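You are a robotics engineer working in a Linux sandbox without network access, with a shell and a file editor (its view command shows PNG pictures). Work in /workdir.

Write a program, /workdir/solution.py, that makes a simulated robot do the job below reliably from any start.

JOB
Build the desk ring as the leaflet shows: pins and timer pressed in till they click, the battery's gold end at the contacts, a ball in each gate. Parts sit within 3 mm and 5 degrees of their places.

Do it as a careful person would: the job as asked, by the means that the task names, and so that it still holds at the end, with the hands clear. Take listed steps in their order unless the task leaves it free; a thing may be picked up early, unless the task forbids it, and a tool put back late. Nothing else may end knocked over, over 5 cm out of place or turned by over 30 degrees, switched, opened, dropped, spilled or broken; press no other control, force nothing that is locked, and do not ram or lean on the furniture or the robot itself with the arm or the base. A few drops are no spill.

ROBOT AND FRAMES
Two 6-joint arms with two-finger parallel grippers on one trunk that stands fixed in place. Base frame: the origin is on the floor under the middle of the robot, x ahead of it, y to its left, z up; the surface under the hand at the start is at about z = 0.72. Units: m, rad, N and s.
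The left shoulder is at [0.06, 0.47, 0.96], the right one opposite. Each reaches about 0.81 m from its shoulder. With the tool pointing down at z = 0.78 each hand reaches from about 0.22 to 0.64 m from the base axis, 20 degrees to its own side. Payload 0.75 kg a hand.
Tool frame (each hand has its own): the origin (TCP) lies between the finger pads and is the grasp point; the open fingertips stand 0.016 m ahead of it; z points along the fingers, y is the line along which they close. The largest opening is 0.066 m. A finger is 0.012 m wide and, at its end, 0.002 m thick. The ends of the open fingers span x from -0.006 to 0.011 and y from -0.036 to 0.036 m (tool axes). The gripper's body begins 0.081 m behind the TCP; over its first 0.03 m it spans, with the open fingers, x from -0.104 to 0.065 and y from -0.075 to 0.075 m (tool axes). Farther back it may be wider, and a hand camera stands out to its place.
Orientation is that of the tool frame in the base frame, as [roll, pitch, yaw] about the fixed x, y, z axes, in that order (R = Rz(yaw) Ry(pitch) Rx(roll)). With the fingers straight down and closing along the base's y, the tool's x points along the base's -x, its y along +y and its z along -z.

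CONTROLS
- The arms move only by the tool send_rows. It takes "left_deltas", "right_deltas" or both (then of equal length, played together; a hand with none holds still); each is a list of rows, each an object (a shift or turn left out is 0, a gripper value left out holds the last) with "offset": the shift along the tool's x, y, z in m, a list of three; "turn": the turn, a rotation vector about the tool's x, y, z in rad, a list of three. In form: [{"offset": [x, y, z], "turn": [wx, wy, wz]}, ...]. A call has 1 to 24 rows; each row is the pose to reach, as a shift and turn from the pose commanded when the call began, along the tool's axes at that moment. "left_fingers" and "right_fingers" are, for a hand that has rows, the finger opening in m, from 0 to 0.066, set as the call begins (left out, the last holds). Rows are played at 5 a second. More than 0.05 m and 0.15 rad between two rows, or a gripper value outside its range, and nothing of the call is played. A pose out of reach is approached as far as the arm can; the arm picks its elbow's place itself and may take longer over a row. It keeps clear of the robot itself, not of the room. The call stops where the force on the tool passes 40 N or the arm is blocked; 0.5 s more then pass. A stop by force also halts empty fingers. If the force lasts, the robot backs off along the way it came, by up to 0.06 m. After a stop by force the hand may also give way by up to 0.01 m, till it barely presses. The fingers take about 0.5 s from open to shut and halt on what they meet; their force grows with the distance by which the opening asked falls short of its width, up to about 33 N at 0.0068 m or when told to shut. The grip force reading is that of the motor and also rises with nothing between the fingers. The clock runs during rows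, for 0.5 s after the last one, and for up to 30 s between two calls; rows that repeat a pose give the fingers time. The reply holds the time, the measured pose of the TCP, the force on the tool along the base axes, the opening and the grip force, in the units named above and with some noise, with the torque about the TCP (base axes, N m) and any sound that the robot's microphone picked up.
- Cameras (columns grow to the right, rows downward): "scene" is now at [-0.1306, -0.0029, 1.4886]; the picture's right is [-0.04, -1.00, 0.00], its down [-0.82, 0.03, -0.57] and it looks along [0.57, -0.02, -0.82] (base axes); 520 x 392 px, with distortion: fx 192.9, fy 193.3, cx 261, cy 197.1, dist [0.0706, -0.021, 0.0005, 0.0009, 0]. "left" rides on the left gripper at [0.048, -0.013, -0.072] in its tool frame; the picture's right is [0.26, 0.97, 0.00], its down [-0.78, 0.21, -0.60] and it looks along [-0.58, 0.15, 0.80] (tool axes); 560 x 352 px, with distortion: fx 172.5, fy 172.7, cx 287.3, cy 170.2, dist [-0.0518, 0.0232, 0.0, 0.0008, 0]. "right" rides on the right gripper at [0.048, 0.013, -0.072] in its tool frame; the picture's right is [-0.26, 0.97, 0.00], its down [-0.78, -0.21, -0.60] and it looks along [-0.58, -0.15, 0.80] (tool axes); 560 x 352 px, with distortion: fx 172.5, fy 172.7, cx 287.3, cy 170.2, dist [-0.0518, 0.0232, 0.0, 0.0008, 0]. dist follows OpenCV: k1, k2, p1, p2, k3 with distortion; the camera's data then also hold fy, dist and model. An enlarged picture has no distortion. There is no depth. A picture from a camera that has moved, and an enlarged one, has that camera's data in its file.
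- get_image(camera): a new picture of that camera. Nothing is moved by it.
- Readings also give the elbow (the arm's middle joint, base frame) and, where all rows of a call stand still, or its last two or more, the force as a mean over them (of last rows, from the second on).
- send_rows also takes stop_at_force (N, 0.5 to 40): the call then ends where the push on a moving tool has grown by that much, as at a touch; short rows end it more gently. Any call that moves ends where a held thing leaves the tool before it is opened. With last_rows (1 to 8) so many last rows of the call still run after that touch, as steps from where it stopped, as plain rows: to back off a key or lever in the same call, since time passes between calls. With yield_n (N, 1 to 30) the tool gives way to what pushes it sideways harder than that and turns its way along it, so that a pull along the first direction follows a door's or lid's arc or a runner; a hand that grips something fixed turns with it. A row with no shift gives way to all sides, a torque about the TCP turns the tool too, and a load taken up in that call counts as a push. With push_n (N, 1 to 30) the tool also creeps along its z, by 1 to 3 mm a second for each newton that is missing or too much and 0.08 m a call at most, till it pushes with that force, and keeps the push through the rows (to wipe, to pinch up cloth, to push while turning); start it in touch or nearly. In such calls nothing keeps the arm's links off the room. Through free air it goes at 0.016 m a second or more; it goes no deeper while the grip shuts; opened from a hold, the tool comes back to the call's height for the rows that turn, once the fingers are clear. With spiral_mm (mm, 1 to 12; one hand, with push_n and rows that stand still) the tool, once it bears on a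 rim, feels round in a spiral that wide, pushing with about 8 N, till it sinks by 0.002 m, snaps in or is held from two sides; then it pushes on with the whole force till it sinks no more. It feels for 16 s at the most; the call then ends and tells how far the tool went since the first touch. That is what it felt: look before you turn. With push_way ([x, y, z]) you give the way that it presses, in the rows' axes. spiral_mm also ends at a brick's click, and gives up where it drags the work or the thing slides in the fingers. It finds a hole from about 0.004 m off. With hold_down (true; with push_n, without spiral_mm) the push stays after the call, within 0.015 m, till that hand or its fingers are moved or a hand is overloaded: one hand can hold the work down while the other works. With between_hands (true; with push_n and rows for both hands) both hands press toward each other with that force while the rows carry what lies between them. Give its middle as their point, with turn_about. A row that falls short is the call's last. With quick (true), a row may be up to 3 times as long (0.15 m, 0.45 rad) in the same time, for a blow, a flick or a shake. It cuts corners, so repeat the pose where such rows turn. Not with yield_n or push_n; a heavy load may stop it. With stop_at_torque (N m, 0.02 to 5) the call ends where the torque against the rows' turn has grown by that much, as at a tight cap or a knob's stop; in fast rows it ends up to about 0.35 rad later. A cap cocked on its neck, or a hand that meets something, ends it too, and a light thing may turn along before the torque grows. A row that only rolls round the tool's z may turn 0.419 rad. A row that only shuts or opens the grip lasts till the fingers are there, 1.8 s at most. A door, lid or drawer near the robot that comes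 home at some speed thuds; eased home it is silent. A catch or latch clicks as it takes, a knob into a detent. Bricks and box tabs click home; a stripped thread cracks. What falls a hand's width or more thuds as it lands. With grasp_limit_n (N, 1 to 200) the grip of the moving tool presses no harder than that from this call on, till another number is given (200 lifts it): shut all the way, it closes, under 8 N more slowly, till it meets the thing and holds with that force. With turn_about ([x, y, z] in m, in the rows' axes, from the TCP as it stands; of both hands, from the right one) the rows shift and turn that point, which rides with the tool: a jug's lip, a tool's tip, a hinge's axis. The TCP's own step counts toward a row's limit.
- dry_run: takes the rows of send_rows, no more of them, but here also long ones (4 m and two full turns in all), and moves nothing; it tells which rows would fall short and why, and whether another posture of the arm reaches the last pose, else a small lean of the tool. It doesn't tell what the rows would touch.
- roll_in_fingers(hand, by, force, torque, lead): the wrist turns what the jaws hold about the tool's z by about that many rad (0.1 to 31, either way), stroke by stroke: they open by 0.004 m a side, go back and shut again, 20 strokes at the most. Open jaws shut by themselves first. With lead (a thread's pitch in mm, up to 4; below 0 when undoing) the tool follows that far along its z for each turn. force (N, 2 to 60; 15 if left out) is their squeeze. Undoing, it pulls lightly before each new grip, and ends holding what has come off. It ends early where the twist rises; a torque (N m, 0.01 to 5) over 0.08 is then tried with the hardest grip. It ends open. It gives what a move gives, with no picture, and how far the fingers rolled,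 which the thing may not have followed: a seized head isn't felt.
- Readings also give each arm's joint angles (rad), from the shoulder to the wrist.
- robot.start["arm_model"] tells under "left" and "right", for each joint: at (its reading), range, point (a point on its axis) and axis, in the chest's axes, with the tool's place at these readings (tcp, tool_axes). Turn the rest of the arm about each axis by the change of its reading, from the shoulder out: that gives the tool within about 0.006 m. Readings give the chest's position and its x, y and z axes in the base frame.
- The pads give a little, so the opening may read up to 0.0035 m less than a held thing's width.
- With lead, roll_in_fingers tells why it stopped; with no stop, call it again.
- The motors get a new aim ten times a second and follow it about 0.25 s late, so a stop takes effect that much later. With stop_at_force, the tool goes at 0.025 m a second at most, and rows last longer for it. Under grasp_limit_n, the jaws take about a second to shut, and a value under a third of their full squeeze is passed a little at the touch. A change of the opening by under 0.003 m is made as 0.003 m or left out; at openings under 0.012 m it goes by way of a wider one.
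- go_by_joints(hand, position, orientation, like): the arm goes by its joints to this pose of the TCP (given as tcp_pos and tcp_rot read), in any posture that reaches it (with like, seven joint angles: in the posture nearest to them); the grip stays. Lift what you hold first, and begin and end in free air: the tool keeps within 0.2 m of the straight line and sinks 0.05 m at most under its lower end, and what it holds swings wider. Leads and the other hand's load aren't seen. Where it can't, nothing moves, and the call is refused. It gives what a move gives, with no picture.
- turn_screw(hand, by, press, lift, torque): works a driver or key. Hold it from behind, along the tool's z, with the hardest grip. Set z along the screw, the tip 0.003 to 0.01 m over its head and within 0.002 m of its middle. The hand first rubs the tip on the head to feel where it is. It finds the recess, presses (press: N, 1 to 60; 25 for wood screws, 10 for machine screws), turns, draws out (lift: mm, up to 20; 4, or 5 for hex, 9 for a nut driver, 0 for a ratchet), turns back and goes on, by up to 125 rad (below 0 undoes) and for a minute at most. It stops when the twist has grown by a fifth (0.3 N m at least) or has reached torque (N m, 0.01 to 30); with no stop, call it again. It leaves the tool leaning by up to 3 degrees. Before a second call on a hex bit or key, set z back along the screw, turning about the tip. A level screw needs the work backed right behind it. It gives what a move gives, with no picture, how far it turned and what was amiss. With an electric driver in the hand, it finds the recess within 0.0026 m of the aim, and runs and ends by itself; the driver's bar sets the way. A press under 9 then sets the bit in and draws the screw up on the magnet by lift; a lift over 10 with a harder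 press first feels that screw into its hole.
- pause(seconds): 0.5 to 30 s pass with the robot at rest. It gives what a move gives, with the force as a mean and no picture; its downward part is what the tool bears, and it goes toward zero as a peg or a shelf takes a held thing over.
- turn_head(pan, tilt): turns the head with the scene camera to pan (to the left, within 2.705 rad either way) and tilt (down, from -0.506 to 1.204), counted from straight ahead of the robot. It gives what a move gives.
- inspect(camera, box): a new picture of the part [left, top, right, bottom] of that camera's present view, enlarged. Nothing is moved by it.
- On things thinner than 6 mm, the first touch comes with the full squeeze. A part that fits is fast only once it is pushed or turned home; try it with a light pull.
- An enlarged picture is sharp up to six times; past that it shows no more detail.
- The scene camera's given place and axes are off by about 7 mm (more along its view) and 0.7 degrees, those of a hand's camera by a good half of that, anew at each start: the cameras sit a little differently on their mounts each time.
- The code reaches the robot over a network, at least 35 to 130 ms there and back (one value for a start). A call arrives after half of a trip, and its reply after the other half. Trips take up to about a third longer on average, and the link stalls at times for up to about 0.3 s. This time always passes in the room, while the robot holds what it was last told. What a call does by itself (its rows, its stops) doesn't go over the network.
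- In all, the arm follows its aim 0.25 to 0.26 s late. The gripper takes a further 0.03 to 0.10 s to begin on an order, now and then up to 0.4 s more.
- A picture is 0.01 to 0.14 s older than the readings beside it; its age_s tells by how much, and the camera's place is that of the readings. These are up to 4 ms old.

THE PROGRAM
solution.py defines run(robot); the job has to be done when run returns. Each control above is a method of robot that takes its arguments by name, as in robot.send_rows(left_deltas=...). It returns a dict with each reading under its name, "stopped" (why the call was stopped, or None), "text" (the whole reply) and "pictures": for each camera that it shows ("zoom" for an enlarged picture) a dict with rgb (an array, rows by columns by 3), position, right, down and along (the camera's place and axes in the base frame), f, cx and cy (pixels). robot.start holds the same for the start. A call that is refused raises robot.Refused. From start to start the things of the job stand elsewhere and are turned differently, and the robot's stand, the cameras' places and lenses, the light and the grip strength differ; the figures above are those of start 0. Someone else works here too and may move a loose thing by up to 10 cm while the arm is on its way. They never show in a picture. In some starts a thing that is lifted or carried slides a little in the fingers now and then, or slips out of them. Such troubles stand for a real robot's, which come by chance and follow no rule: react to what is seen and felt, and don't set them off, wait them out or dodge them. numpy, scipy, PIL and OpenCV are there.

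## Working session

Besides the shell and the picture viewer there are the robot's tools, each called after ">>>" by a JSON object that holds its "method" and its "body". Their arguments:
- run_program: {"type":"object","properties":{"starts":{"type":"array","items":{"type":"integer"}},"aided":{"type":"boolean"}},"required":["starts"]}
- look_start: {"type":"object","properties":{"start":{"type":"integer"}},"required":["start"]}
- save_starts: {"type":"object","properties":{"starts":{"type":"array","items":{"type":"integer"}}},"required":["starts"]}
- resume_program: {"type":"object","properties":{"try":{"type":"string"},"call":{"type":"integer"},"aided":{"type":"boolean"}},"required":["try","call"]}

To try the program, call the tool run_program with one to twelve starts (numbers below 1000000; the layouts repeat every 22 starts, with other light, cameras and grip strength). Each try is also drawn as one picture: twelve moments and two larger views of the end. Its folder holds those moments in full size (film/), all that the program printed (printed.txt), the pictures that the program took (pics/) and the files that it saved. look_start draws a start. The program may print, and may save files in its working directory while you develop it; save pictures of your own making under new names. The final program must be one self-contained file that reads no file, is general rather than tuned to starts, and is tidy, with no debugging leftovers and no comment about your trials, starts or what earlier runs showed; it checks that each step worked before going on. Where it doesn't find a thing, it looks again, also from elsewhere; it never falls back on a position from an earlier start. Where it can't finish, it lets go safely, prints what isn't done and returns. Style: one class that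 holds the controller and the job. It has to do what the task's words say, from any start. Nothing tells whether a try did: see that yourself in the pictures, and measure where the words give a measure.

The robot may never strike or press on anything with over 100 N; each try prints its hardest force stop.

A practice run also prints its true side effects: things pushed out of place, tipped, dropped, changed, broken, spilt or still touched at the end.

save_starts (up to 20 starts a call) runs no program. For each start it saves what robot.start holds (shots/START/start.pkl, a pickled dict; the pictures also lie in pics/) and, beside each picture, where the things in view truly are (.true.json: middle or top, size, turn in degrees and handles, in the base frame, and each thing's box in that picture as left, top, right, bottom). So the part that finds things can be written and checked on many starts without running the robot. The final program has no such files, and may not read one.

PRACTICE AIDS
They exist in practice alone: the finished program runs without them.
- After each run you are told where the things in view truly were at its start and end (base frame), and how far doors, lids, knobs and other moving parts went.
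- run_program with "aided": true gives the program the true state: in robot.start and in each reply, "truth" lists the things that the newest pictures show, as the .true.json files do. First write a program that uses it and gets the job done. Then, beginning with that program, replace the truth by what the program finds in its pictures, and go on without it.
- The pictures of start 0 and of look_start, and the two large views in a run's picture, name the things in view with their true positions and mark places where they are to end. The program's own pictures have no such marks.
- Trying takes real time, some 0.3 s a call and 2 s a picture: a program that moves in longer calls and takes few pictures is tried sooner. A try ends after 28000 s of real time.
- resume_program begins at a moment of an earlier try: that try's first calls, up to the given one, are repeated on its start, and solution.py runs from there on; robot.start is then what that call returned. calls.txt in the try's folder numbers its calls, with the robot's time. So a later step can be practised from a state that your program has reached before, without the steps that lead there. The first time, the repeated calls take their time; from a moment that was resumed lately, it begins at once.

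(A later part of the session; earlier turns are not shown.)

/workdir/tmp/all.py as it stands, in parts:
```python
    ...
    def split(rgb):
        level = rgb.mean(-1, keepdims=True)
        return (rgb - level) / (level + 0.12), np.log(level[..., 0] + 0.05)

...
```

>>> {"method": "run_program", "body": {"starts": [719,813,934,1047,1162]}}

```text
start 719: the program ran to its end; ended at 740 s after 414 calls; force stops 0; side effects: none; picture: runs/046_start719/film.png
truly, at the start (base frame, m): ring board middle [0.454, -0.036, 0.732], turned -88.0 degrees; coil block middle [0.541, -0.345, 0.743], turned -89.0 degrees; gate block middle [0.547, -0.23, 0.735], turned -155.0 degrees; coil block middle [0.656, -0.307, 0.743], turned -46.0 degrees; gate block middle [0.455, -0.389, 0.735], turned 20.0 degrees; grey ring curve middle [0.326, 0.237, 0.734], turned 94.0 degrees; green ring curve middle [0.446, 0.191, 0.734], turned -94.0 degrees; grey ring curve middle [0.554, 0.175, 0.734], turned 85.0 degrees; green ring curve middle [0.547, 0.382, 0.734], turned 53.0 degrees; runner ball middle [0.311, -0.41, 0.748], turned 115.0 degrees; battery pack middle [0.358, 0.397, 0.729], turned -25.0 degrees; ring pin middle [0.358, -0.28, 0.74], turned -88.0 degrees; ring pin middle [0.36, -0.328, 0.74], turned -88.0 degrees; ring pin middle [0.361, -0.376, 0.74], turned -88.0 degrees; ring pin middle [0.363, -0.424, 0.74], turned -88.0 degrees; lap timer middle [0.312, -0.518, 0.731], turned 76.0 degrees
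truly, at the end (base frame, m): ring board middle [0.373, -0.04, 0.732], turned -91.0 degrees; coil block middle [0.276, -0.039, 0.757], turned 90.0 degrees; gate block middle [0.375, 0.057, 0.748], turned -1.0 degrees; coil block middle [0.471, -0.041, 0.757], turned -91.0 degrees; gate block middle [0.372, -0.137, 0.748], turned -2.0 degrees; grey ring curve middle [0.294, 0.041, 0.748], turned 44.0 degrees; green ring curve middle [0.455, 0.039, 0.748], turned -46.0 degrees; grey ring curve middle [0.453, -0.122, 0.748], turned -136.0 degrees; green ring curve middle [0.291, -0.119, 0.748], turned 135.0 degrees; runner ball middle [0.372, -0.137, 0.76], turned -171.0 degrees; battery pack middle [0.339, -0.039, 0.743], turned -91.0 degrees; ring pin middle [0.271, -0.139, 0.742], turned -52.0 degrees; ring pin middle [0.274, 0.062, 0.742], turned -166.0 degrees; ring pin middle [0.472, -0.142, 0.742], turned 70.0 degrees; lap timer middle [0.405, -0.041, 0.749], turned -91.0 degrees; pin holder middle [0.336, -0.371, 0.73], turned -89.0 degrees
The desk ring is built.

start 813: the program ran to its end; ended at 1002 s after 520 calls; force stops 0; side effects: none; picture: runs/046_start813/film.png
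truly, at the start (base frame, m): ring board middle [0.533, 0.006, 0.732], turned -86.0 degrees; coil block middle [0.766, -0.344, 0.743], turned -47.0 degrees; gate block middle [0.577, -0.199, 0.735], turned 57.0 degrees; coil block middle [0.664, -0.225, 0.743], turned -86.0 degrees; gate block middle [0.576, -0.342, 0.735], turned 69.0 degrees; grey ring curve middle [0.417, 0.249, 0.734], turned -88.0 degrees; green ring curve middle [0.514, 0.235, 0.734], turned -90.0 degrees; grey ring curve middle [0.667, 0.361, 0.734], turned 112.0 degrees; green ring curve middle [0.524, 0.418, 0.734], turned -93.0 degrees; runner ball middle [0.42, -0.209, 0.747], turned -90.0 degrees; runner ball middle [0.37, -0.249, 0.728], turned 5.0 degrees; battery pack middle [0.419, 0.401, 0.729], turned -99.0 degrees; ring pin middle [0.505, -0.176, 0.728], turned 86.0 degrees; ring pin middle [0.511, -0.231, 0.728], turned 77.0 degrees; ring pin middle [0.47, -0.281, 0.74], turned -90.0 degrees; ring pin middle [0.387, -0.208, 0.728], turned -88.0 degrees
truly, at the end (base frame, m): ring board middle [0.457, 0.012, 0.732], turned -89.0 degrees; coil block middle [0.36, 0.011, 0.757], turned -89.0 degrees; gate block middle [0.456, 0.109, 0.749], turned -179.0 degrees; coil block middle [0.554, 0.014, 0.757], turned -89.0 degrees; gate block middle [0.458, -0.085, 0.748], turned -178.0 degrees; grey ring curve middle [0.539, -0.067, 0.748], turned -135.0 degrees; green ring curve middle [0.537, 0.094, 0.748], turned -44.0 degrees; grey ring curve middle [0.376, 0.092, 0.748], turned 46.0 degrees; green ring curve middle [0.377, -0.069, 0.748], turned 136.0 degrees; runner ball middle [0.456, 0.11, 0.76], turned -55.0 degrees; battery pack middle [0.424, 0.011, 0.743], turned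 -90.0 degrees; ring pin middle [0.358, -0.09, 0.742], turned -59.0 degrees; ring pin middle [0.556, 0.114, 0.742], turned 103.0 degrees; ring pin middle [0.559, -0.087, 0.743], turned 23.0 degrees; ring pin middle [0.355, 0.112, 0.742], turned -155.0 degrees; lap timer middle [0.489, 0.012, 0.749], turned -89.0 degrees
The desk ring is built.

start 934: the program ran to its end; ended at 906 s after 507 calls; force stops 0; side effects: none; picture: runs/046_start934/film.png
truly, at the start (base frame, m): ring board middle [0.552, -0.009, 0.732], turned -88.0 degrees; coil block middle [0.647, -0.192, 0.743], turned -124.0 degrees; gate block middle [0.567, -0.2, 0.735], turned -87.0 degrees; coil block middle [0.572, -0.302, 0.743], turned -25.0 degrees; gate block middle [0.743, -0.272, 0.735], turned 179.0 degrees; grey ring curve middle [0.407, 0.223, 0.734], turned -72.0 degrees; green ring curve middle [0.552, 0.218, 0.734], turned -115.0 degrees; grey ring curve middle [0.692, 0.308, 0.734], turned 73.0 degrees; green ring curve middle [0.557, 0.396, 0.734], turned 71.0 degrees; runner ball middle [0.419, -0.178, 0.748], turned 5.0 degrees; runner ball middle [0.435, -0.268, 0.748], turned -19.0 degrees; battery pack middle [0.431, 0.418, 0.729], turned -89.0 degrees; ring pin middle [0.484, -0.187, 0.74], turned -95.0 degrees; ring pin middle [0.48, -0.234, 0.74], turned -95.0 degrees; ring pin middle [0.475, -0.282, 0.74], turned -95.0 degrees; ring pin middle [0.482, -0.45, 0.728], turned -17.0 degrees
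truly, at the end (base frame, m): ring board middle [0.458, -0.02, 0.732], turned -91.0 degrees; coil block middle [0.361, -0.018, 0.757], turned -91.0 degrees; gate block middle [0.46, 0.078, 0.748], turned 179.0 degrees; coil block middle [0.555, -0.022, 0.757], turned 89.0 degrees; gate block middle [0.456, -0.117, 0.748], turned 179.0 degrees; grey ring curve middle [0.537, -0.102, 0.748], turned -136.0 degrees; green ring curve middle [0.376, -0.098, 0.748], turned 134.0 degrees; grey ring curve middle [0.379, 0.062, 0.748], turned 44.0 degrees; green ring curve middle [0.54, 0.06, 0.748], turned -46.0 degrees; runner ball middle [0.456, -0.117, 0.76], turned -35.0 degrees; runner ball middle [0.46, 0.078, 0.76], turned -79.0 degrees; battery pack middle [0.424, -0.02, 0.743], turned -91.0 degrees; ring pin middle [0.355, -0.118, 0.742], turned 89.0 degrees; ring pin middle [0.556, -0.122, 0.742], turned 25.0 degrees; ring pin middle [0.359, 0.083, 0.742], turned 139.0 degrees; ring pin middle [0.56, 0.079, 0.742], turned 115.0 degrees
The desk ring is built.

start 1047: the program ran to its end; ended at 855 s after 474 calls; force stops 0; side effects: none; picture: runs/046_start1047/film.png
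truly, at the start (base frame, m): ring board middle [0.445, -0.1, 0.732], turned -90.0 degrees; coil block middle [0.452, -0.462, 0.743], turned 99.0 degrees; gate block middle [0.633, -0.411, 0.735], turned -90.0 degrees; coil block middle [0.484, -0.359, 0.743], turned -29.0 degrees; gate block middle [0.553, -0.449, 0.735], turned -104.0 degrees; grey ring curve middle [0.301, 0.131, 0.734], turned -130.0 degrees; green ring curve middle [0.455, 0.085, 0.734], turned -4.0 degrees; grey ring curve middle [0.539, 0.215, 0.734], turned 176.0 degrees; green ring curve middle [0.385, 0.304, 0.734], turned -43.0 degrees; runner ball middle [0.317, -0.273, 0.748], turned 125.0 degrees; runner ball middle [0.267, -0.346, 0.728], turned -136.0 degrees; battery pack middle [0.282, 0.301, 0.729], turned 96.0 degrees; ring pin middle [0.445, -0.282, 0.728], turned -173.0 degrees; ring pin middle [0.37, -0.333, 0.74], turned -90.0 degrees; ring pin middle [0.418, -0.378, 0.728], turned -98.0 degrees; ring pin middle [0.37, -0.429, 0.74], turned -90.0 degrees
truly, at the end (base frame, m): ring board middle [0.372, -0.104, 0.732], turned -90.0 degrees; coil block middle [0.275, -0.104, 0.757], turned 91.0 degrees; gate block middle [0.373, -0.201, 0.748], turned -180.0 degrees; coil block middle [0.469, -0.104, 0.757], turned -90.0 degrees; gate block middle [0.372, -0.007, 0.749], turned -1.0 degrees; grey ring curve middle [0.291, -0.023, 0.748], turned 45.0 degrees; green ring curve middle [0.453, -0.023, 0.748], turned -45.0 degrees; grey ring curve middle [0.453, -0.184, 0.748], turned -135.0 degrees; green ring curve middle [0.292, -0.184, 0.748], turned 135.0 degrees; runner ball middle [0.373, -0.201, 0.76], turned -60.0 degrees; battery pack middle [0.338, -0.103, 0.743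], turned -89.0 degrees; ring pin middle [0.473, -0.204, 0.742], turned -57.0 degrees; ring pin middle [0.271, -0.003, 0.742], turned -38.0 degrees; lap timer middle [0.404, -0.104, 0.749], turned -90.0 degrees; pin holder middle [0.344, -0.375, 0.73], turned -90.0 degrees
The desk ring is built.

start 1162: the program ran to its end; ended at 775 s after 453 calls; force stops 0; side effects: none; picture: runs/046_start1162/film.png
truly, at the start (base frame, m): ring board middle [0.458, 0.006, 0.732], turned 5.0 degrees; coil block middle [0.609, -0.298, 0.743], turned 28.0 degrees; gate block middle [0.55, -0.201, 0.735], turned -167.0 degrees; coil block middle [0.619, -0.419, 0.743], turned -145.0 degrees; gate block middle [0.482, -0.312, 0.735], turned -2.0 degrees; grey ring curve middle [0.32, 0.24, 0.734], turned -89.0 degrees; green ring curve middle [0.439, 0.229, 0.734], turned -102.0 degrees; grey ring curve middle [0.557, 0.242, 0.734], turned 90.0 degrees; green ring curve middle [0.454, 0.41, 0.734], turned -23.0 degrees; battery pack middle [0.338, 0.378, 0.729], turned 17.0 degrees; ring pin middle [0.398, -0.179, 0.74], turned -89.0 degrees; ring pin middle [0.398, -0.227, 0.74], turned -89.0 degrees; ring pin middle [0.399, -0.275, 0.74], turned -89.0 degrees; ring pin middle [0.41, -0.464, 0.728], turned 23.0 degrees; lap timer middle [0.281, -0.429, 0.731], turned 134.0 degrees; pin holder middle [0.374, -0.27, 0.73], turned -89.0 degrees
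truly, at the end (base frame, m): ring board middle [0.358, -0.001, 0.732], turned 5.0 degrees; coil block middle [0.35, 0.096, 0.757], turned -175.0 degrees; gate block middle [0.455, 0.007, 0.749], turned -85.0 degrees; coil block middle [0.367, -0.098, 0.757], turned 4.0 degrees; gate block middle [0.262, -0.009, 0.749], turned 95.0 degrees; grey ring curve middle [0.432, 0.086, 0.748], turned -40.0 degrees; green ring curve middle [0.446, -0.075, 0.748], turned -130.0 degrees; grey ring curve middle [0.285, -0.087, 0.748], turned 140.0 degrees; green ring curve middle [0.271, 0.073, 0.748], turned 50.0 degrees; battery pack middle [0.361, -0.035, 0.743], turned 5.0 degrees; ring pin middle [0.25, 0.091, 0.742], turned 176.0 degrees; ring pin middle [0.467, -0.093, 0.742], turned 20.0 degrees; ring pin middle [0.266, -0.109, 0.742], turned -116.0 degrees; ring pin middle [0.45, 0.108, 0.742], turned 175.0 degrees; lap timer middle [0.356, 0.031, 0.748], turned 5.0 degrees
Looking again: the board is not where it was.
The desk ring is built.
```

>>> {"method": "run_program", "body": {"starts": [1254,1371,1499,1526,1639]}}

```text
start 1254: the program ran to its end; ended at 783 s after 444 calls; force stops 0; side effects: none; picture: runs/047_start1254/film.png
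truly, at the start (base frame, m): ring board middle [0.513, -0.058, 0.732], turned -88.0 degrees; coil block middle [0.663, -0.323, 0.743], turned -24.0 degrees; gate block middle [0.507, -0.302, 0.735], turned -94.0 degrees; coil block middle [0.492, -0.413, 0.743], turned -90.0 degrees; gate block middle [0.652, -0.475, 0.735], turned 59.0 degrees; grey ring curve middle [0.354, 0.29, 0.734], turned 103.0 degrees; green ring curve middle [0.479, 0.17, 0.734], turned -97.0 degrees; grey ring curve middle [0.705, 0.232, 0.734], turned 6.0 degrees; green ring curve middle [0.541, 0.366, 0.734], turned 66.0 degrees; runner ball middle [0.308, -0.24, 0.728], turned 101.0 degrees; runner ball middle [0.332, -0.289, 0.728], turned 8.0 degrees; battery pack middle [0.576, 0.151, 0.729], turned -41.0 degrees; ring pin middle [0.416, -0.233, 0.74], turned -89.0 degrees; ring pin middle [0.581, -0.296, 0.728], turned -145.0 degrees; ring pin middle [0.418, -0.329, 0.74], turned -89.0 degrees; ring pin middle [0.419, -0.377, 0.74], turned -89.0 degrees
truly, at the end (base frame, m): ring board middle [0.414, -0.057, 0.732], turned -88.0 degrees; coil block middle [0.317, -0.06, 0.757], turned 92.0 degrees; gate block middle [0.411, 0.04, 0.749], turned 2.0 degrees; coil block middle [0.511, -0.054, 0.757], turned 92.0 degrees; gate block middle [0.417, -0.154, 0.749], turned -179.0 degrees; grey ring curve middle [0.497, -0.135, 0.748], turned -133.0 degrees; green ring curve middle [0.336, -0.14, 0.748], turned 137.0 degrees; grey ring curve middle [0.331, 0.021, 0.748], turned 46.0 degrees; green ring curve middle [0.492, 0.026, 0.748], turned -44.0 degrees; runner ball middle [0.417, -0.154, 0.76], turned -82.0 degrees; battery pack middle [0.379, -0.058, 0.743], turned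 -88.0 degrees; ring pin middle [0.517, -0.155, 0.742], turned 139.0 degrees; ring pin middle [0.316, -0.161, 0.742], turned 148.0 degrees; ring pin middle [0.311, 0.041, 0.742], turned -145.0 degrees; lap timer middle [0.446, -0.056, 0.749], turned -88.0 degrees; pin holder middle [0.393, -0.323, 0.73], turned -89.0 degrees
Looking again: something is in the way of the right hand.
The desk ring is built.

start 1371: the program ran to its end; ended at 929 s after 498 calls; force stops 0; side effects: none; picture: runs/047_start1371/film.png
truly, at the start (base frame, m): ring board middle [0.445, 0.0, 0.732], turned -90.0 degrees; coil block middle [0.352, -0.457, 0.743], turned 67.0 degrees; gate block middle [0.568, -0.179, 0.735], turned 79.0 degrees; coil block middle [0.529, -0.274, 0.743], turned -166.0 degrees; gate block middle [0.515, -0.366, 0.735], turned 25.0 degrees; grey ring curve middle [0.294, 0.219, 0.734], turned 124.0 degrees; green ring curve middle [0.424, 0.258, 0.734], turned -89.0 degrees; grey ring curve middle [0.58, 0.246, 0.734], turned 66.0 degrees; green ring curve middle [0.481, 0.422, 0.734], turned 42.0 degrees; runner ball middle [0.305, -0.202, 0.748], turned -109.0 degrees; runner ball middle [0.346, -0.291, 0.748], turned -89.0 degrees; battery pack middle [0.274, 0.104, 0.729], turned 160.0 degrees; ring pin middle [0.416, -0.166, 0.728], turned -61.0 degrees; ring pin middle [0.37, -0.233, 0.74], turned -90.0 degrees; ring pin middle [0.413, -0.243, 0.728], turned 71.0 degrees; ring pin middle [0.443, -0.44, 0.728], turned 114.0 degrees
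truly, at the end (base frame, m): ring board middle [0.376, -0.007, 0.732], turned -90.0 degrees; coil block middle [0.473, -0.008, 0.757], turned -90.0 degrees; gate block middle [0.376, -0.105, 0.748], turned 180.0 degrees; coil block middle [0.279, -0.007, 0.757], turned -90.0 degrees; gate block middle [0.377, 0.089, 0.749], turned 0.0 degrees; grey ring curve middle [0.296, 0.074, 0.748], turned 45.0 degrees; green ring curve middle [0.457, 0.073, 0.748], turned -45.0 degrees; grey ring curve middle [0.457, -0.088, 0.748], turned -135.0 degrees; green ring curve middle [0.295, -0.088, 0.748], turned 134.0 degrees; runner ball middle [0.376, -0.104, 0.76], turned 77.0 degrees; battery pack middle [0.341, -0.007, 0.743], turned -91.0 degrees; ring pin middle [0.275, -0.107, 0.742], turned 56.0 degrees; ring pin middle [0.276, 0.094, 0.742], turned 180.0 degrees; ring pin middle [0.476, -0.108, 0.742], turned 54.0 degrees; ring pin middle [0.477, 0.093, 0.742], turned -131.0 degrees; lap timer middle [0.408, -0.008, 0.749], turned -90.0 degrees
Looking again: a grey curve is not where it was.
The desk ring is built.

start 1499: the program ran to its end; ended at 1055 s after 551 calls; force stops 0; side effects: none; picture: runs/047_start1499/film.png
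truly, at the start (base frame, m): ring board middle [0.476, 0.052, 0.732], turned -90.0 degrees; coil block middle [0.645, -0.242, 0.743], turned 131.0 degrees; gate block middle [0.564, -0.14, 0.735], turned -85.0 degrees; coil block middle [0.693, -0.337, 0.743], turned 144.0 degrees; gate block middle [0.543, -0.285, 0.735], turned 66.0 degrees; grey ring curve middle [0.368, 0.282, 0.734], turned -76.0 degrees; green ring curve middle [0.481, 0.284, 0.734], turned -94.0 degrees; grey ring curve middle [0.585, 0.288, 0.734], turned 87.0 degrees; green ring curve middle [0.598, 0.472, 0.734], turned 128.0 degrees; runner ball middle [0.356, -0.201, 0.748], turned 150.0 degrees; runner ball middle [0.321, -0.22, 0.728], turned -52.0 degrees; battery pack middle [0.368, 0.454, 0.729], turned -107.0 degrees; ring pin middle [0.47, -0.148, 0.728], turned -99.0 degrees; ring pin middle [0.41, -0.171, 0.74], turned -95.0 degrees; ring pin middle [0.465, -0.287, 0.728], turned 45.0 degrees; ring pin middle [0.533, -0.366, 0.728], turned -20.0 degrees
truly, at the end (base frame, m): ring board middle [0.42, 0.058, 0.732], turned -90.0 degrees; coil block middle [0.517, 0.059, 0.757], turned -89.0 degrees; gate block middle [0.419, 0.155, 0.749], turned 0.0 degrees; coil block middle [0.323, 0.058, 0.757], turned -89.0 degrees; gate block middle [0.421, -0.039, 0.748], turned 0.0 degrees; grey ring curve middle [0.501, -0.022, 0.748], turned -135.0 degrees; green ring curve middle [0.5, 0.139, 0.748], turned -45.0 degrees; grey ring curve middle [0.339, 0.138, 0.748], turned 46.0 degrees; green ring curve middle [0.34, -0.023, 0.748], turned 135.0 degrees; runner ball middle [0.421, -0.039, 0.76], turned 159.0 degrees; runner ball middle [0.419, 0.155, 0.76], turned 9.0 degrees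; battery pack middle [0.385, 0.058, 0.743], turned -90.0 degrees; ring pin middle [0.319, 0.158, 0.742], turned 56.0 degrees; ring pin middle [0.521, -0.042, 0.742], turned 125.0 degrees; ring pin middle [0.52, 0.159, 0.742], turned 20.0 degrees; lap timer middle [0.452, 0.058, 0.749], turned -90.0 degrees
The desk ring is built.

start 1526: the program ran to its end; ended at 966 s after 518 calls; force stops 0; side effects: none; picture: runs/047_start1526/film.png
truly, at the start (base frame, m): ring board middle [0.408, -0.084, 0.732], turned 0.0 degrees; coil block middle [0.567, -0.299, 0.743], turned -83.0 degrees; gate block middle [0.488, -0.282, 0.735], turned -67.0 degrees; coil block middle [0.666, -0.421, 0.743], turned 103.0 degrees; gate block middle [0.561, -0.475, 0.735], turned -74.0 degrees; grey ring curve middle [0.323, 0.129, 0.734], turned -91.0 degrees; green ring curve middle [0.443, 0.128, 0.734], turned -96.0 degrees; grey ring curve middle [0.554, 0.125, 0.734], turned 85.0 degrees; green ring curve middle [0.435, 0.308, 0.734], turned -140.0 degrees; runner ball middle [0.311, -0.264, 0.748], turned 142.0 degrees; runner ball middle [0.35, -0.365, 0.748], turned 8.0 degrees; battery pack middle [0.304, 0.292, 0.729], turned 168.0 degrees; ring pin middle [0.424, -0.254, 0.728], turned -104.0 degrees; ring pin middle [0.408, -0.339, 0.728], turned -89.0 degrees; ring pin middle [0.543, -0.37, 0.728], turned -171.0 degrees; ring pin middle [0.463, -0.372, 0.728], turned 139.0 degrees
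truly, at the end (base frame, m): ring board middle [0.375, -0.094, 0.732], turned 1.0 degrees; coil block middle [0.373, 0.003, 0.757], turned -179.0 degrees; gate block middle [0.278, -0.095, 0.748], turned 92.0 degrees; coil block middle [0.377, -0.191, 0.757], turned 1.0 degrees; gate block middle [0.472, -0.092, 0.748], turned -89.0 degrees; grey ring curve middle [0.454, -0.012, 0.748], turned -44.0 degrees; green ring curve middle [0.293, -0.015, 0.748], turned 46.0 degrees; grey ring curve middle [0.295, -0.176, 0.748], turned 136.0 degrees; green ring curve middle [0.457, -0.173, 0.748], turned -134.0 degrees; runner ball middle [0.278, -0.095, 0.76], turned 131.0 degrees; runner ball middle [0.472, -0.092, 0.76], turned 1.0 degrees; battery pack middle [0.376, -0.127, 0.743], turned 1.0 degrees; ring pin middle [0.272, 0.005, 0.742], turned -138.0 degrees; ring pin middle [0.276, -0.196, 0.742], turned 174.0 degrees; ring pin middle [0.473, 0.009, 0.742], turned 60.0 degrees; ring pin middle [0.477, -0.193, 0.742], turned -49.0 degrees
The desk ring is built.

start 1639: the program ran to its end; ended at 691 s after 384 calls; force stops 0; side effects: none; picture: runs/047_start1639/film.png
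truly, at the start (base frame, m): ring board middle [0.536, 0.108, 0.732], turned -89.0 degrees; coil block middle [0.676, -0.092, 0.743], turned -98.0 degrees; gate block middle [0.581, -0.147, 0.735], turned 57.0 degrees; coil block middle [0.66, -0.246, 0.743], turned 61.0 degrees; gate block middle [0.57, -0.263, 0.735], turned -165.0 degrees; grey ring curve middle [0.43, 0.323, 0.734], turned -90.0 degrees; green ring curve middle [0.543, 0.346, 0.734], turned -94.0 degrees; grey ring curve middle [0.653, 0.341, 0.734], turned 81.0 degrees; green ring curve middle [0.685, 0.523, 0.734], turned -23.0 degrees; runner ball middle [0.403, -0.155, 0.748], turned -46.0 degrees; runner ball middle [0.356, -0.198, 0.728], turned -126.0 degrees; battery pack middle [0.569, 0.473, 0.729], turned 75.0 degrees; ring pin middle [0.497, -0.03, 0.728], turned 106.0 degrees; ring pin middle [0.47, -0.133, 0.74], turned -90.0 degrees; ring pin middle [0.47, -0.181, 0.74], turned -90.0 degrees; ring pin middle [0.53, -0.363, 0.728], turned 16.0 degrees
truly, at the end (base frame, m): ring board middle [0.453, 0.124, 0.732], turned -90.0 degrees; coil block middle [0.356, 0.124, 0.757], turned 90.0 degrees; gate block middle [0.453, 0.027, 0.749], turned 0.0 degrees; coil block middle [0.55, 0.125, 0.757], turned 90.0 degrees; gate block middle [0.499, -0.351, 0.735], turned -169.0 degrees; grey ring curve middle [0.43, 0.323, 0.734], turned -90.0 degrees; green ring curve middle [0.543, 0.346, 0.734], turned -94.0 degrees; grey ring curve middle [0.653, 0.341, 0.734], turned 81.0 degrees; green ring curve middle [0.685, 0.523, 0.734], turned -23.0 degrees; runner ball middle [0.403, -0.155, 0.748], turned -46.0 degrees; runner ball middle [0.356, -0.198, 0.728], turned -126.0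 degrees; battery pack middle [0.569, 0.473, 0.729], turned 75.0 degrees; ring pin middle [0.497, -0.03, 0.728], turned 106.0 degrees; ring pin middle [0.47, -0.133, 0.74], turned -90.0 degrees; ring pin middle [0.47, -0.181, 0.74], turned -90.0 degrees; ring pin middle [0.445, -0.383, 0.728], turned 45.0 degrees
Not done: gate block, grey curve, green curve, pin, timer, battery, ball.
```

View /workdir/tmp/m2.png

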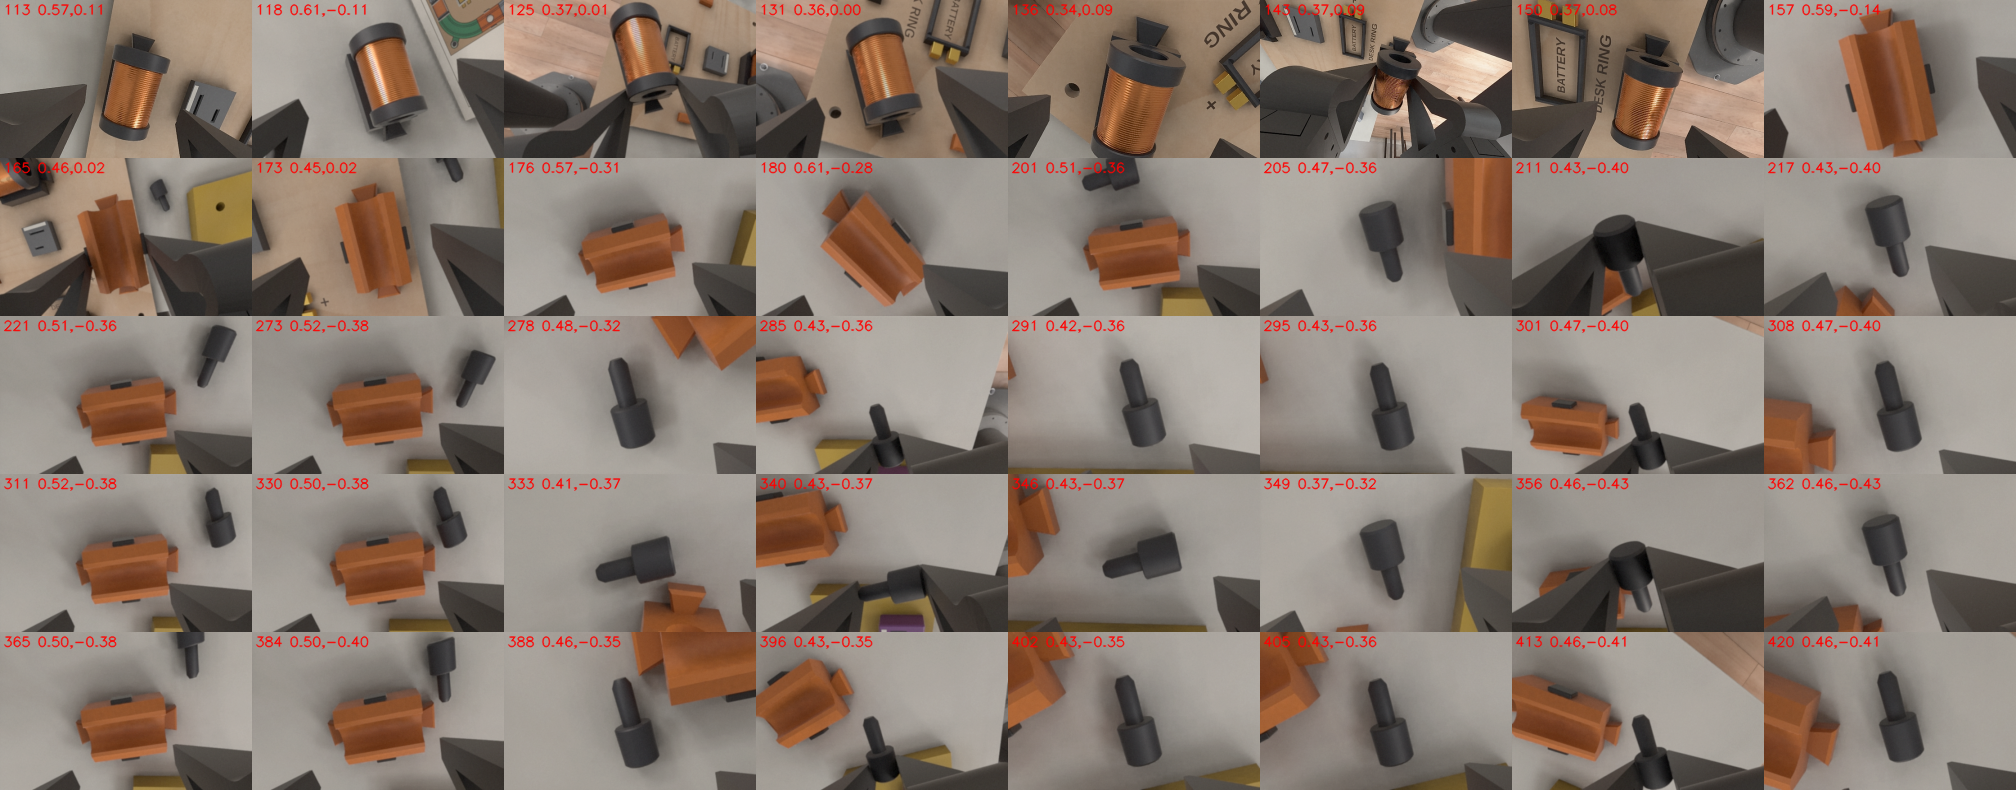

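View /workdir/tmp/m.png

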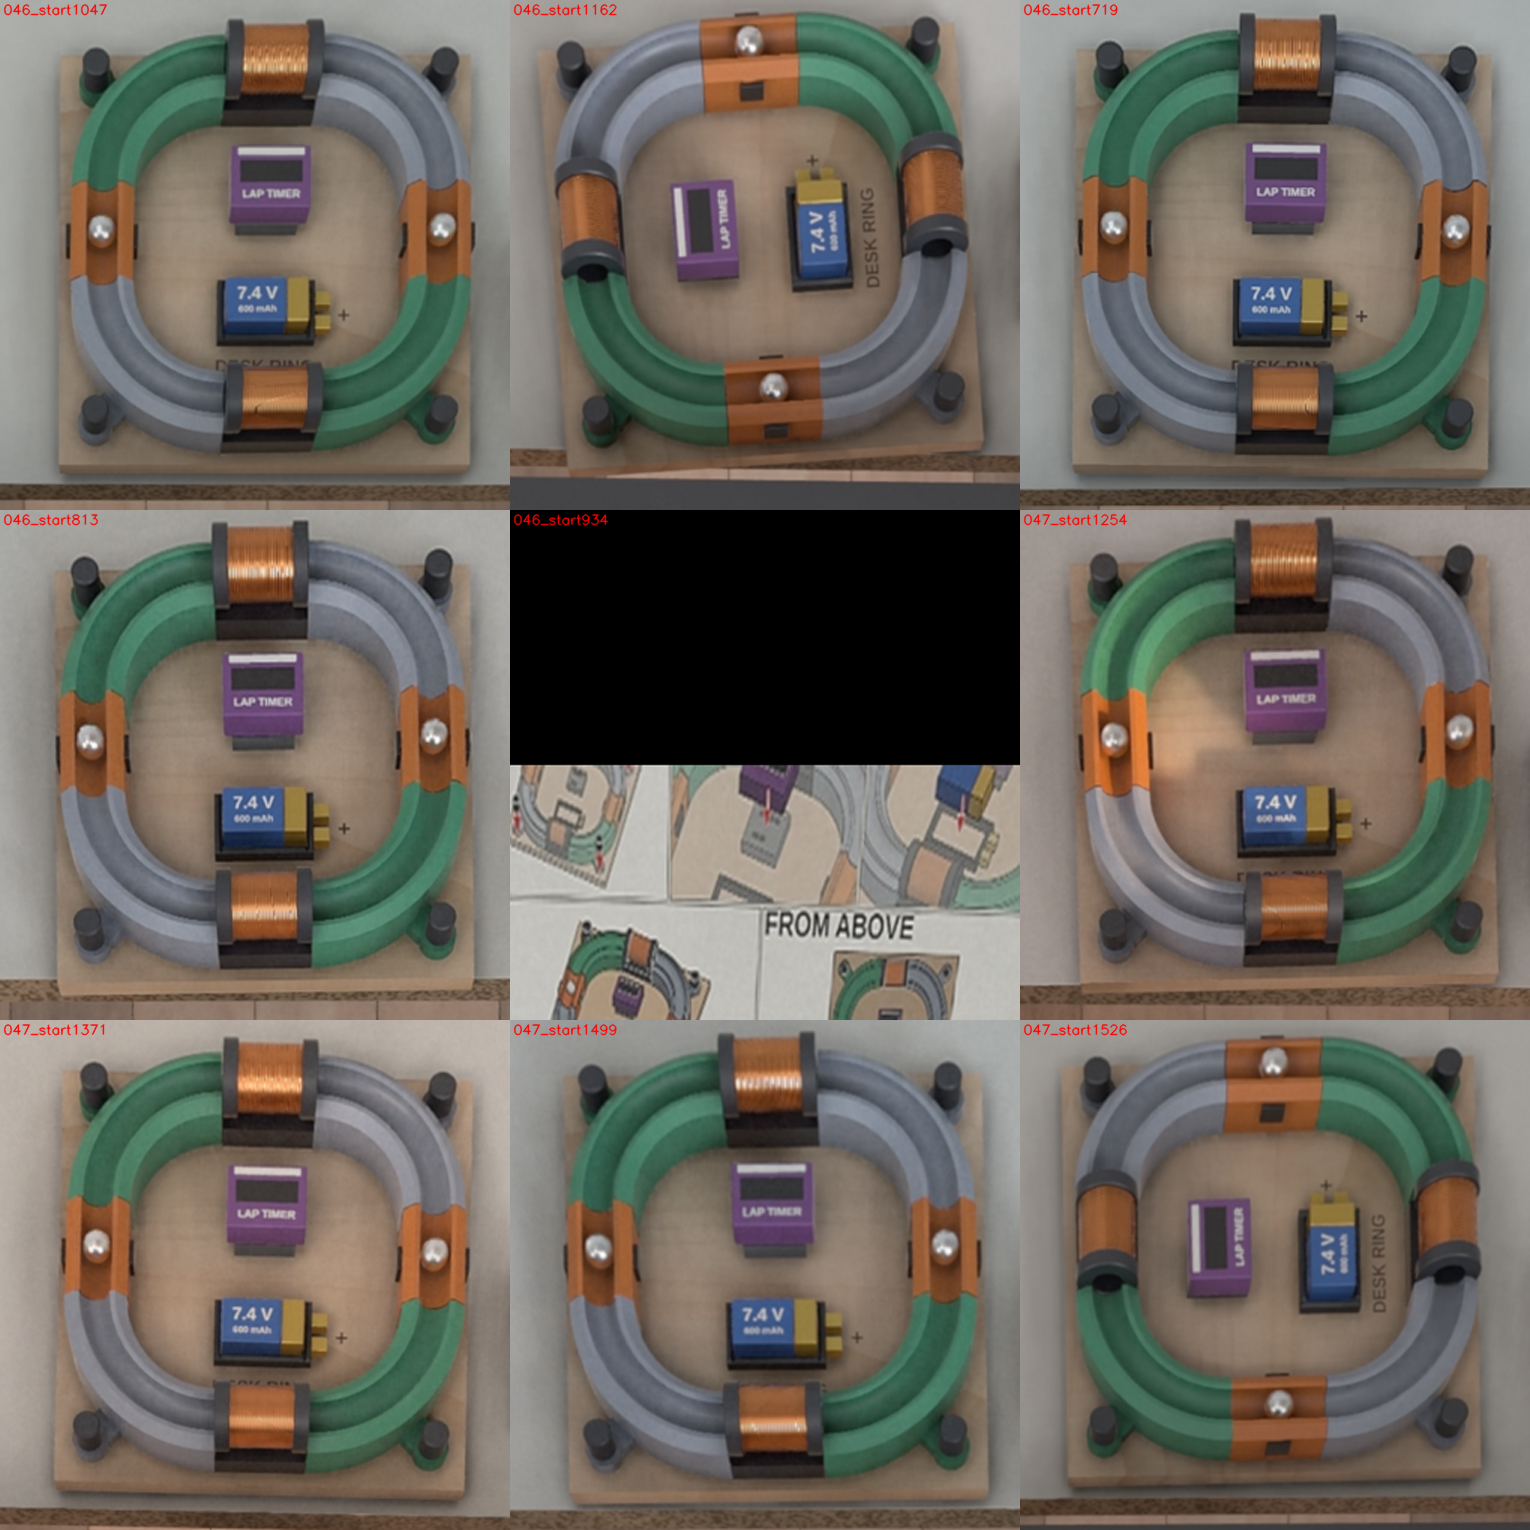

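View /workdir/tmp/m2.png

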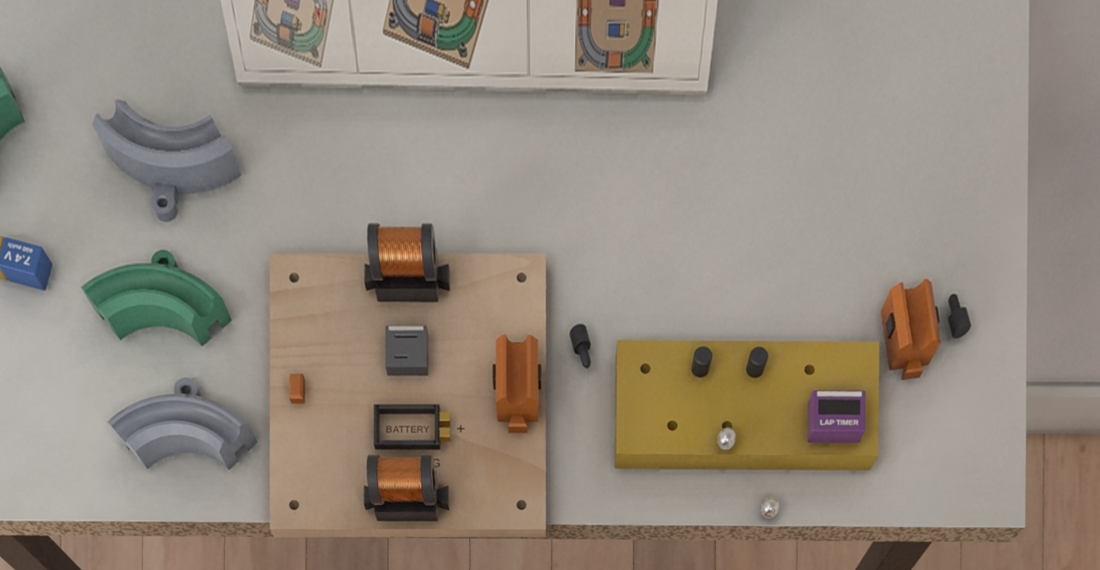

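View /workdir/tmp/m.png

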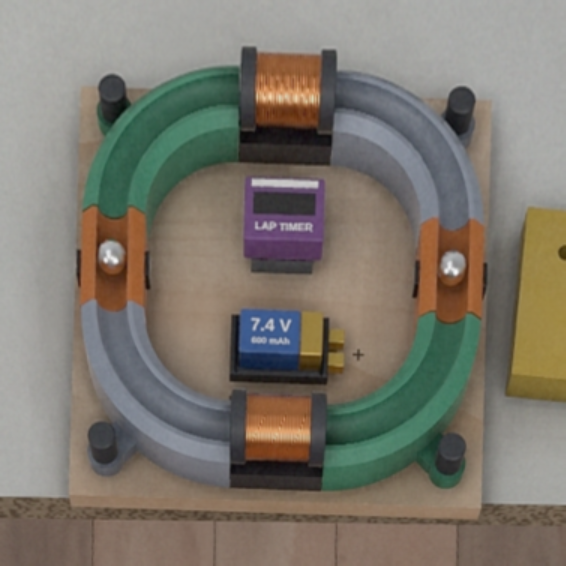

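>>> {"method": "run_program", "body": {"starts": [1639], "aided": true}}

```text
start 1639: the program ran to its end; ended at 978 s after 522 calls; force stops 0; side effects: none; picture: runs/048_start1639/film.png
truly, at the start (base frame, m): ring board middle [0.536, 0.108, 0.732], turned -89.0 degrees; coil block middle [0.676, -0.092, 0.743], turned -98.0 degrees; gate block middle [0.581, -0.147, 0.735], turned 57.0 degrees; coil block middle [0.66, -0.246, 0.743], turned 61.0 degrees; gate block middle [0.57, -0.263, 0.735], turned -165.0 degrees; grey ring curve middle [0.43, 0.323, 0.734], turned -90.0 degrees; green ring curve middle [0.543, 0.346, 0.734], turned -94.0 degrees; grey ring curve middle [0.653, 0.341, 0.734], turned 81.0 degrees; green ring curve middle [0.685, 0.523, 0.734], turned -23.0 degrees; runner ball middle [0.403, -0.155, 0.748], turned -46.0 degrees; runner ball middle [0.356, -0.198, 0.728], turned -126.0 degrees; battery pack middle [0.569, 0.473, 0.729], turned 75.0 degrees; ring pin middle [0.497, -0.03, 0.728], turned 106.0 degrees; ring pin middle [0.47, -0.133, 0.74], turned -90.0 degrees; ring pin middle [0.47, -0.181, 0.74], turned -90.0 degrees; ring pin middle [0.53, -0.363, 0.728], turned 16.0 degrees
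truly, at the end (base frame, m): ring board middle [0.454, 0.126, 0.732], turned -89.0 degrees; coil block middle [0.357, 0.124, 0.757], turned 91.0 degrees; gate block middle [0.456, 0.029, 0.749], turned 1.0 degrees; coil block middle [0.55, 0.128, 0.757], turned 92.0 degrees; gate block middle [0.451, 0.223, 0.748], turned -179.0 degrees; grey ring curve middle [0.536, 0.047, 0.748], turned -133.0 degrees; green ring curve middle [0.532, 0.209, 0.748], turned -44.0 degrees; grey ring curve middle [0.371, 0.205, 0.748], turned 47.0 degrees; green ring curve middle [0.375, 0.043, 0.748], turned 136.0 degrees; runner ball middle [0.451, 0.223, 0.76], turned 134.0 degrees; runner ball middle [0.456, 0.029, 0.76], turned -175.0 degrees; battery pack middle [0.42, 0.125, 0.743], turned -89.0 degrees; ring pin middle [0.551, 0.229, 0.742], turned 106.0 degrees; ring pin middle [0.355, 0.023, 0.742], turned 9.0 degrees; ring pin middle [0.35, 0.224, 0.742], turned 123.0 degrees; lap timer middle [0.486, 0.127, 0.749], turned -89.0 degrees
The desk ring is built.
```

View /workdir/tmp/m.png

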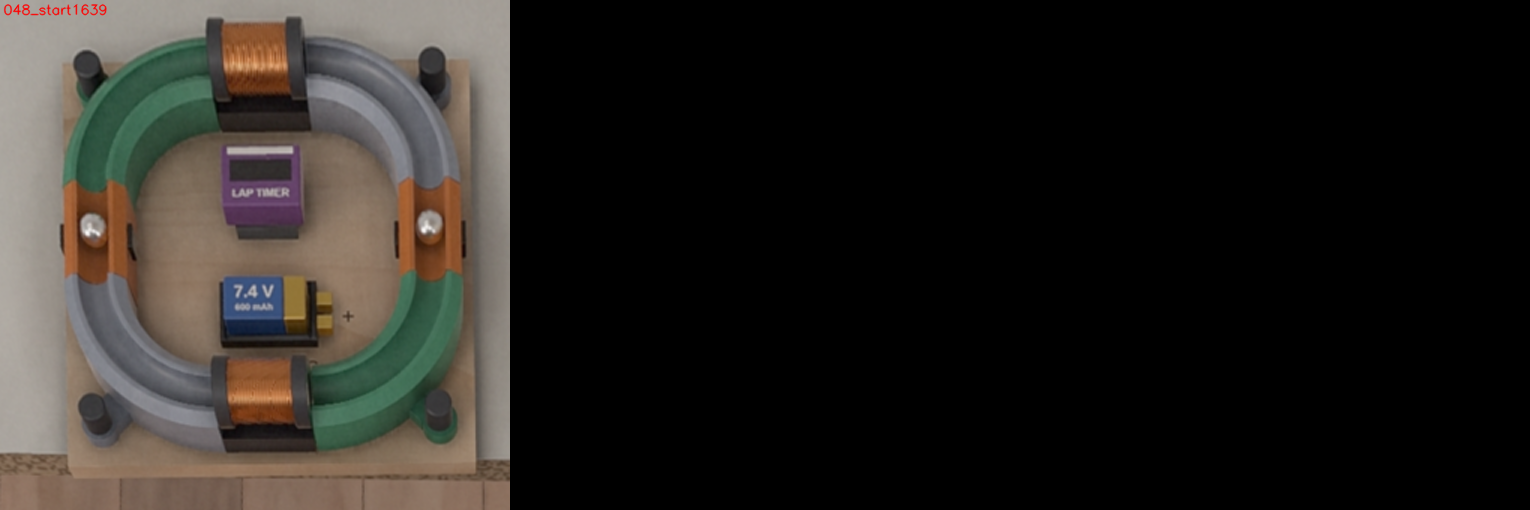

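```bash
cd /workdir && for d in runs/046_* runs/047_start1[2345]* runs/048_*; do python - $d <<'EOF'
import sys
L=[l.split() for l in open(sys.argv[1]+'/calls.txt')]
t0=0; s=[]
for n,t,_,c in L:
    t=float(t); s.append((int(n),c,t-t0)); t0=t
out=[];k=0
while k<len(s):
    j=k
    while j<len(s) and s[j][1]=='send_rows' and 0.95<s[j][2]<1.45: j+=1
    if j-k>=3: out.append((s[k][0],j-k))
    k=max(j,k+1)
print(sys.argv[1],out)
if '813' in sys.argv[1]:
    line=''
    for n,c,d in s[370:470]:
        tag={'send_rows':'S','go_by_joints':'J','inspect':'i','get_image':'g','turn_head':'H'}[c]
        if tag=='i' and line and line.split()[-1][0] in 'SJ': print('   ',line); line=''
        if not line: line=f'{n}: '
        line+=f'{tag}{d:.1f} ' if tag in 'SJ' else tag+' '
EOF
done
```

```text
runs/046_start1047 []
runs/046_start1162 []
runs/046_start719 []
runs/046_start813 [(410, 4)]
    371: i g S4.0 S1.4 S2.0 S5.5 S1.1 
    378: i g S3.0 S2.5 
    382: i g S2.3 S1.9 
    386: i g S6.5 S3.8 
    390: i g S3.3 S2.1 S1.6 S3.3 
    396: i g S3.3 S2.0 S1.2 S1.2 S1.6 S4.9 S5.5 S1.2 
    406: i g S3.4 S1.8 S1.2 S1.3 S1.2 S1.2 S1.8 S5.8 S2.8 
    417: i g S3.2 S2.1 S1.2 S1.2 S1.6 S5.0 S4.7 
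    426: i g S2.8 S1.4 S1.7 S5.5 S2.4 
    433: i g S2.6 S2.2 S1.4 S1.6 S1.9 
    440: i g S5.7 S4.0 
    444: i g S3.1 S1.4 S1.8 S3.2 
    450: i g S2.7 S1.8 S1.4 S1.9 
    456: i g S7.8 S0.8 S3.4 
    461: i g S2.8 S1.4 S1.8 S3.7 
runs/046_start934 []
runs/047_start1254 []
runs/047_start1371 []
runs/047_start1499 []
runs/047_start1526 []
runs/048_start1639 [(391, 3)]
```

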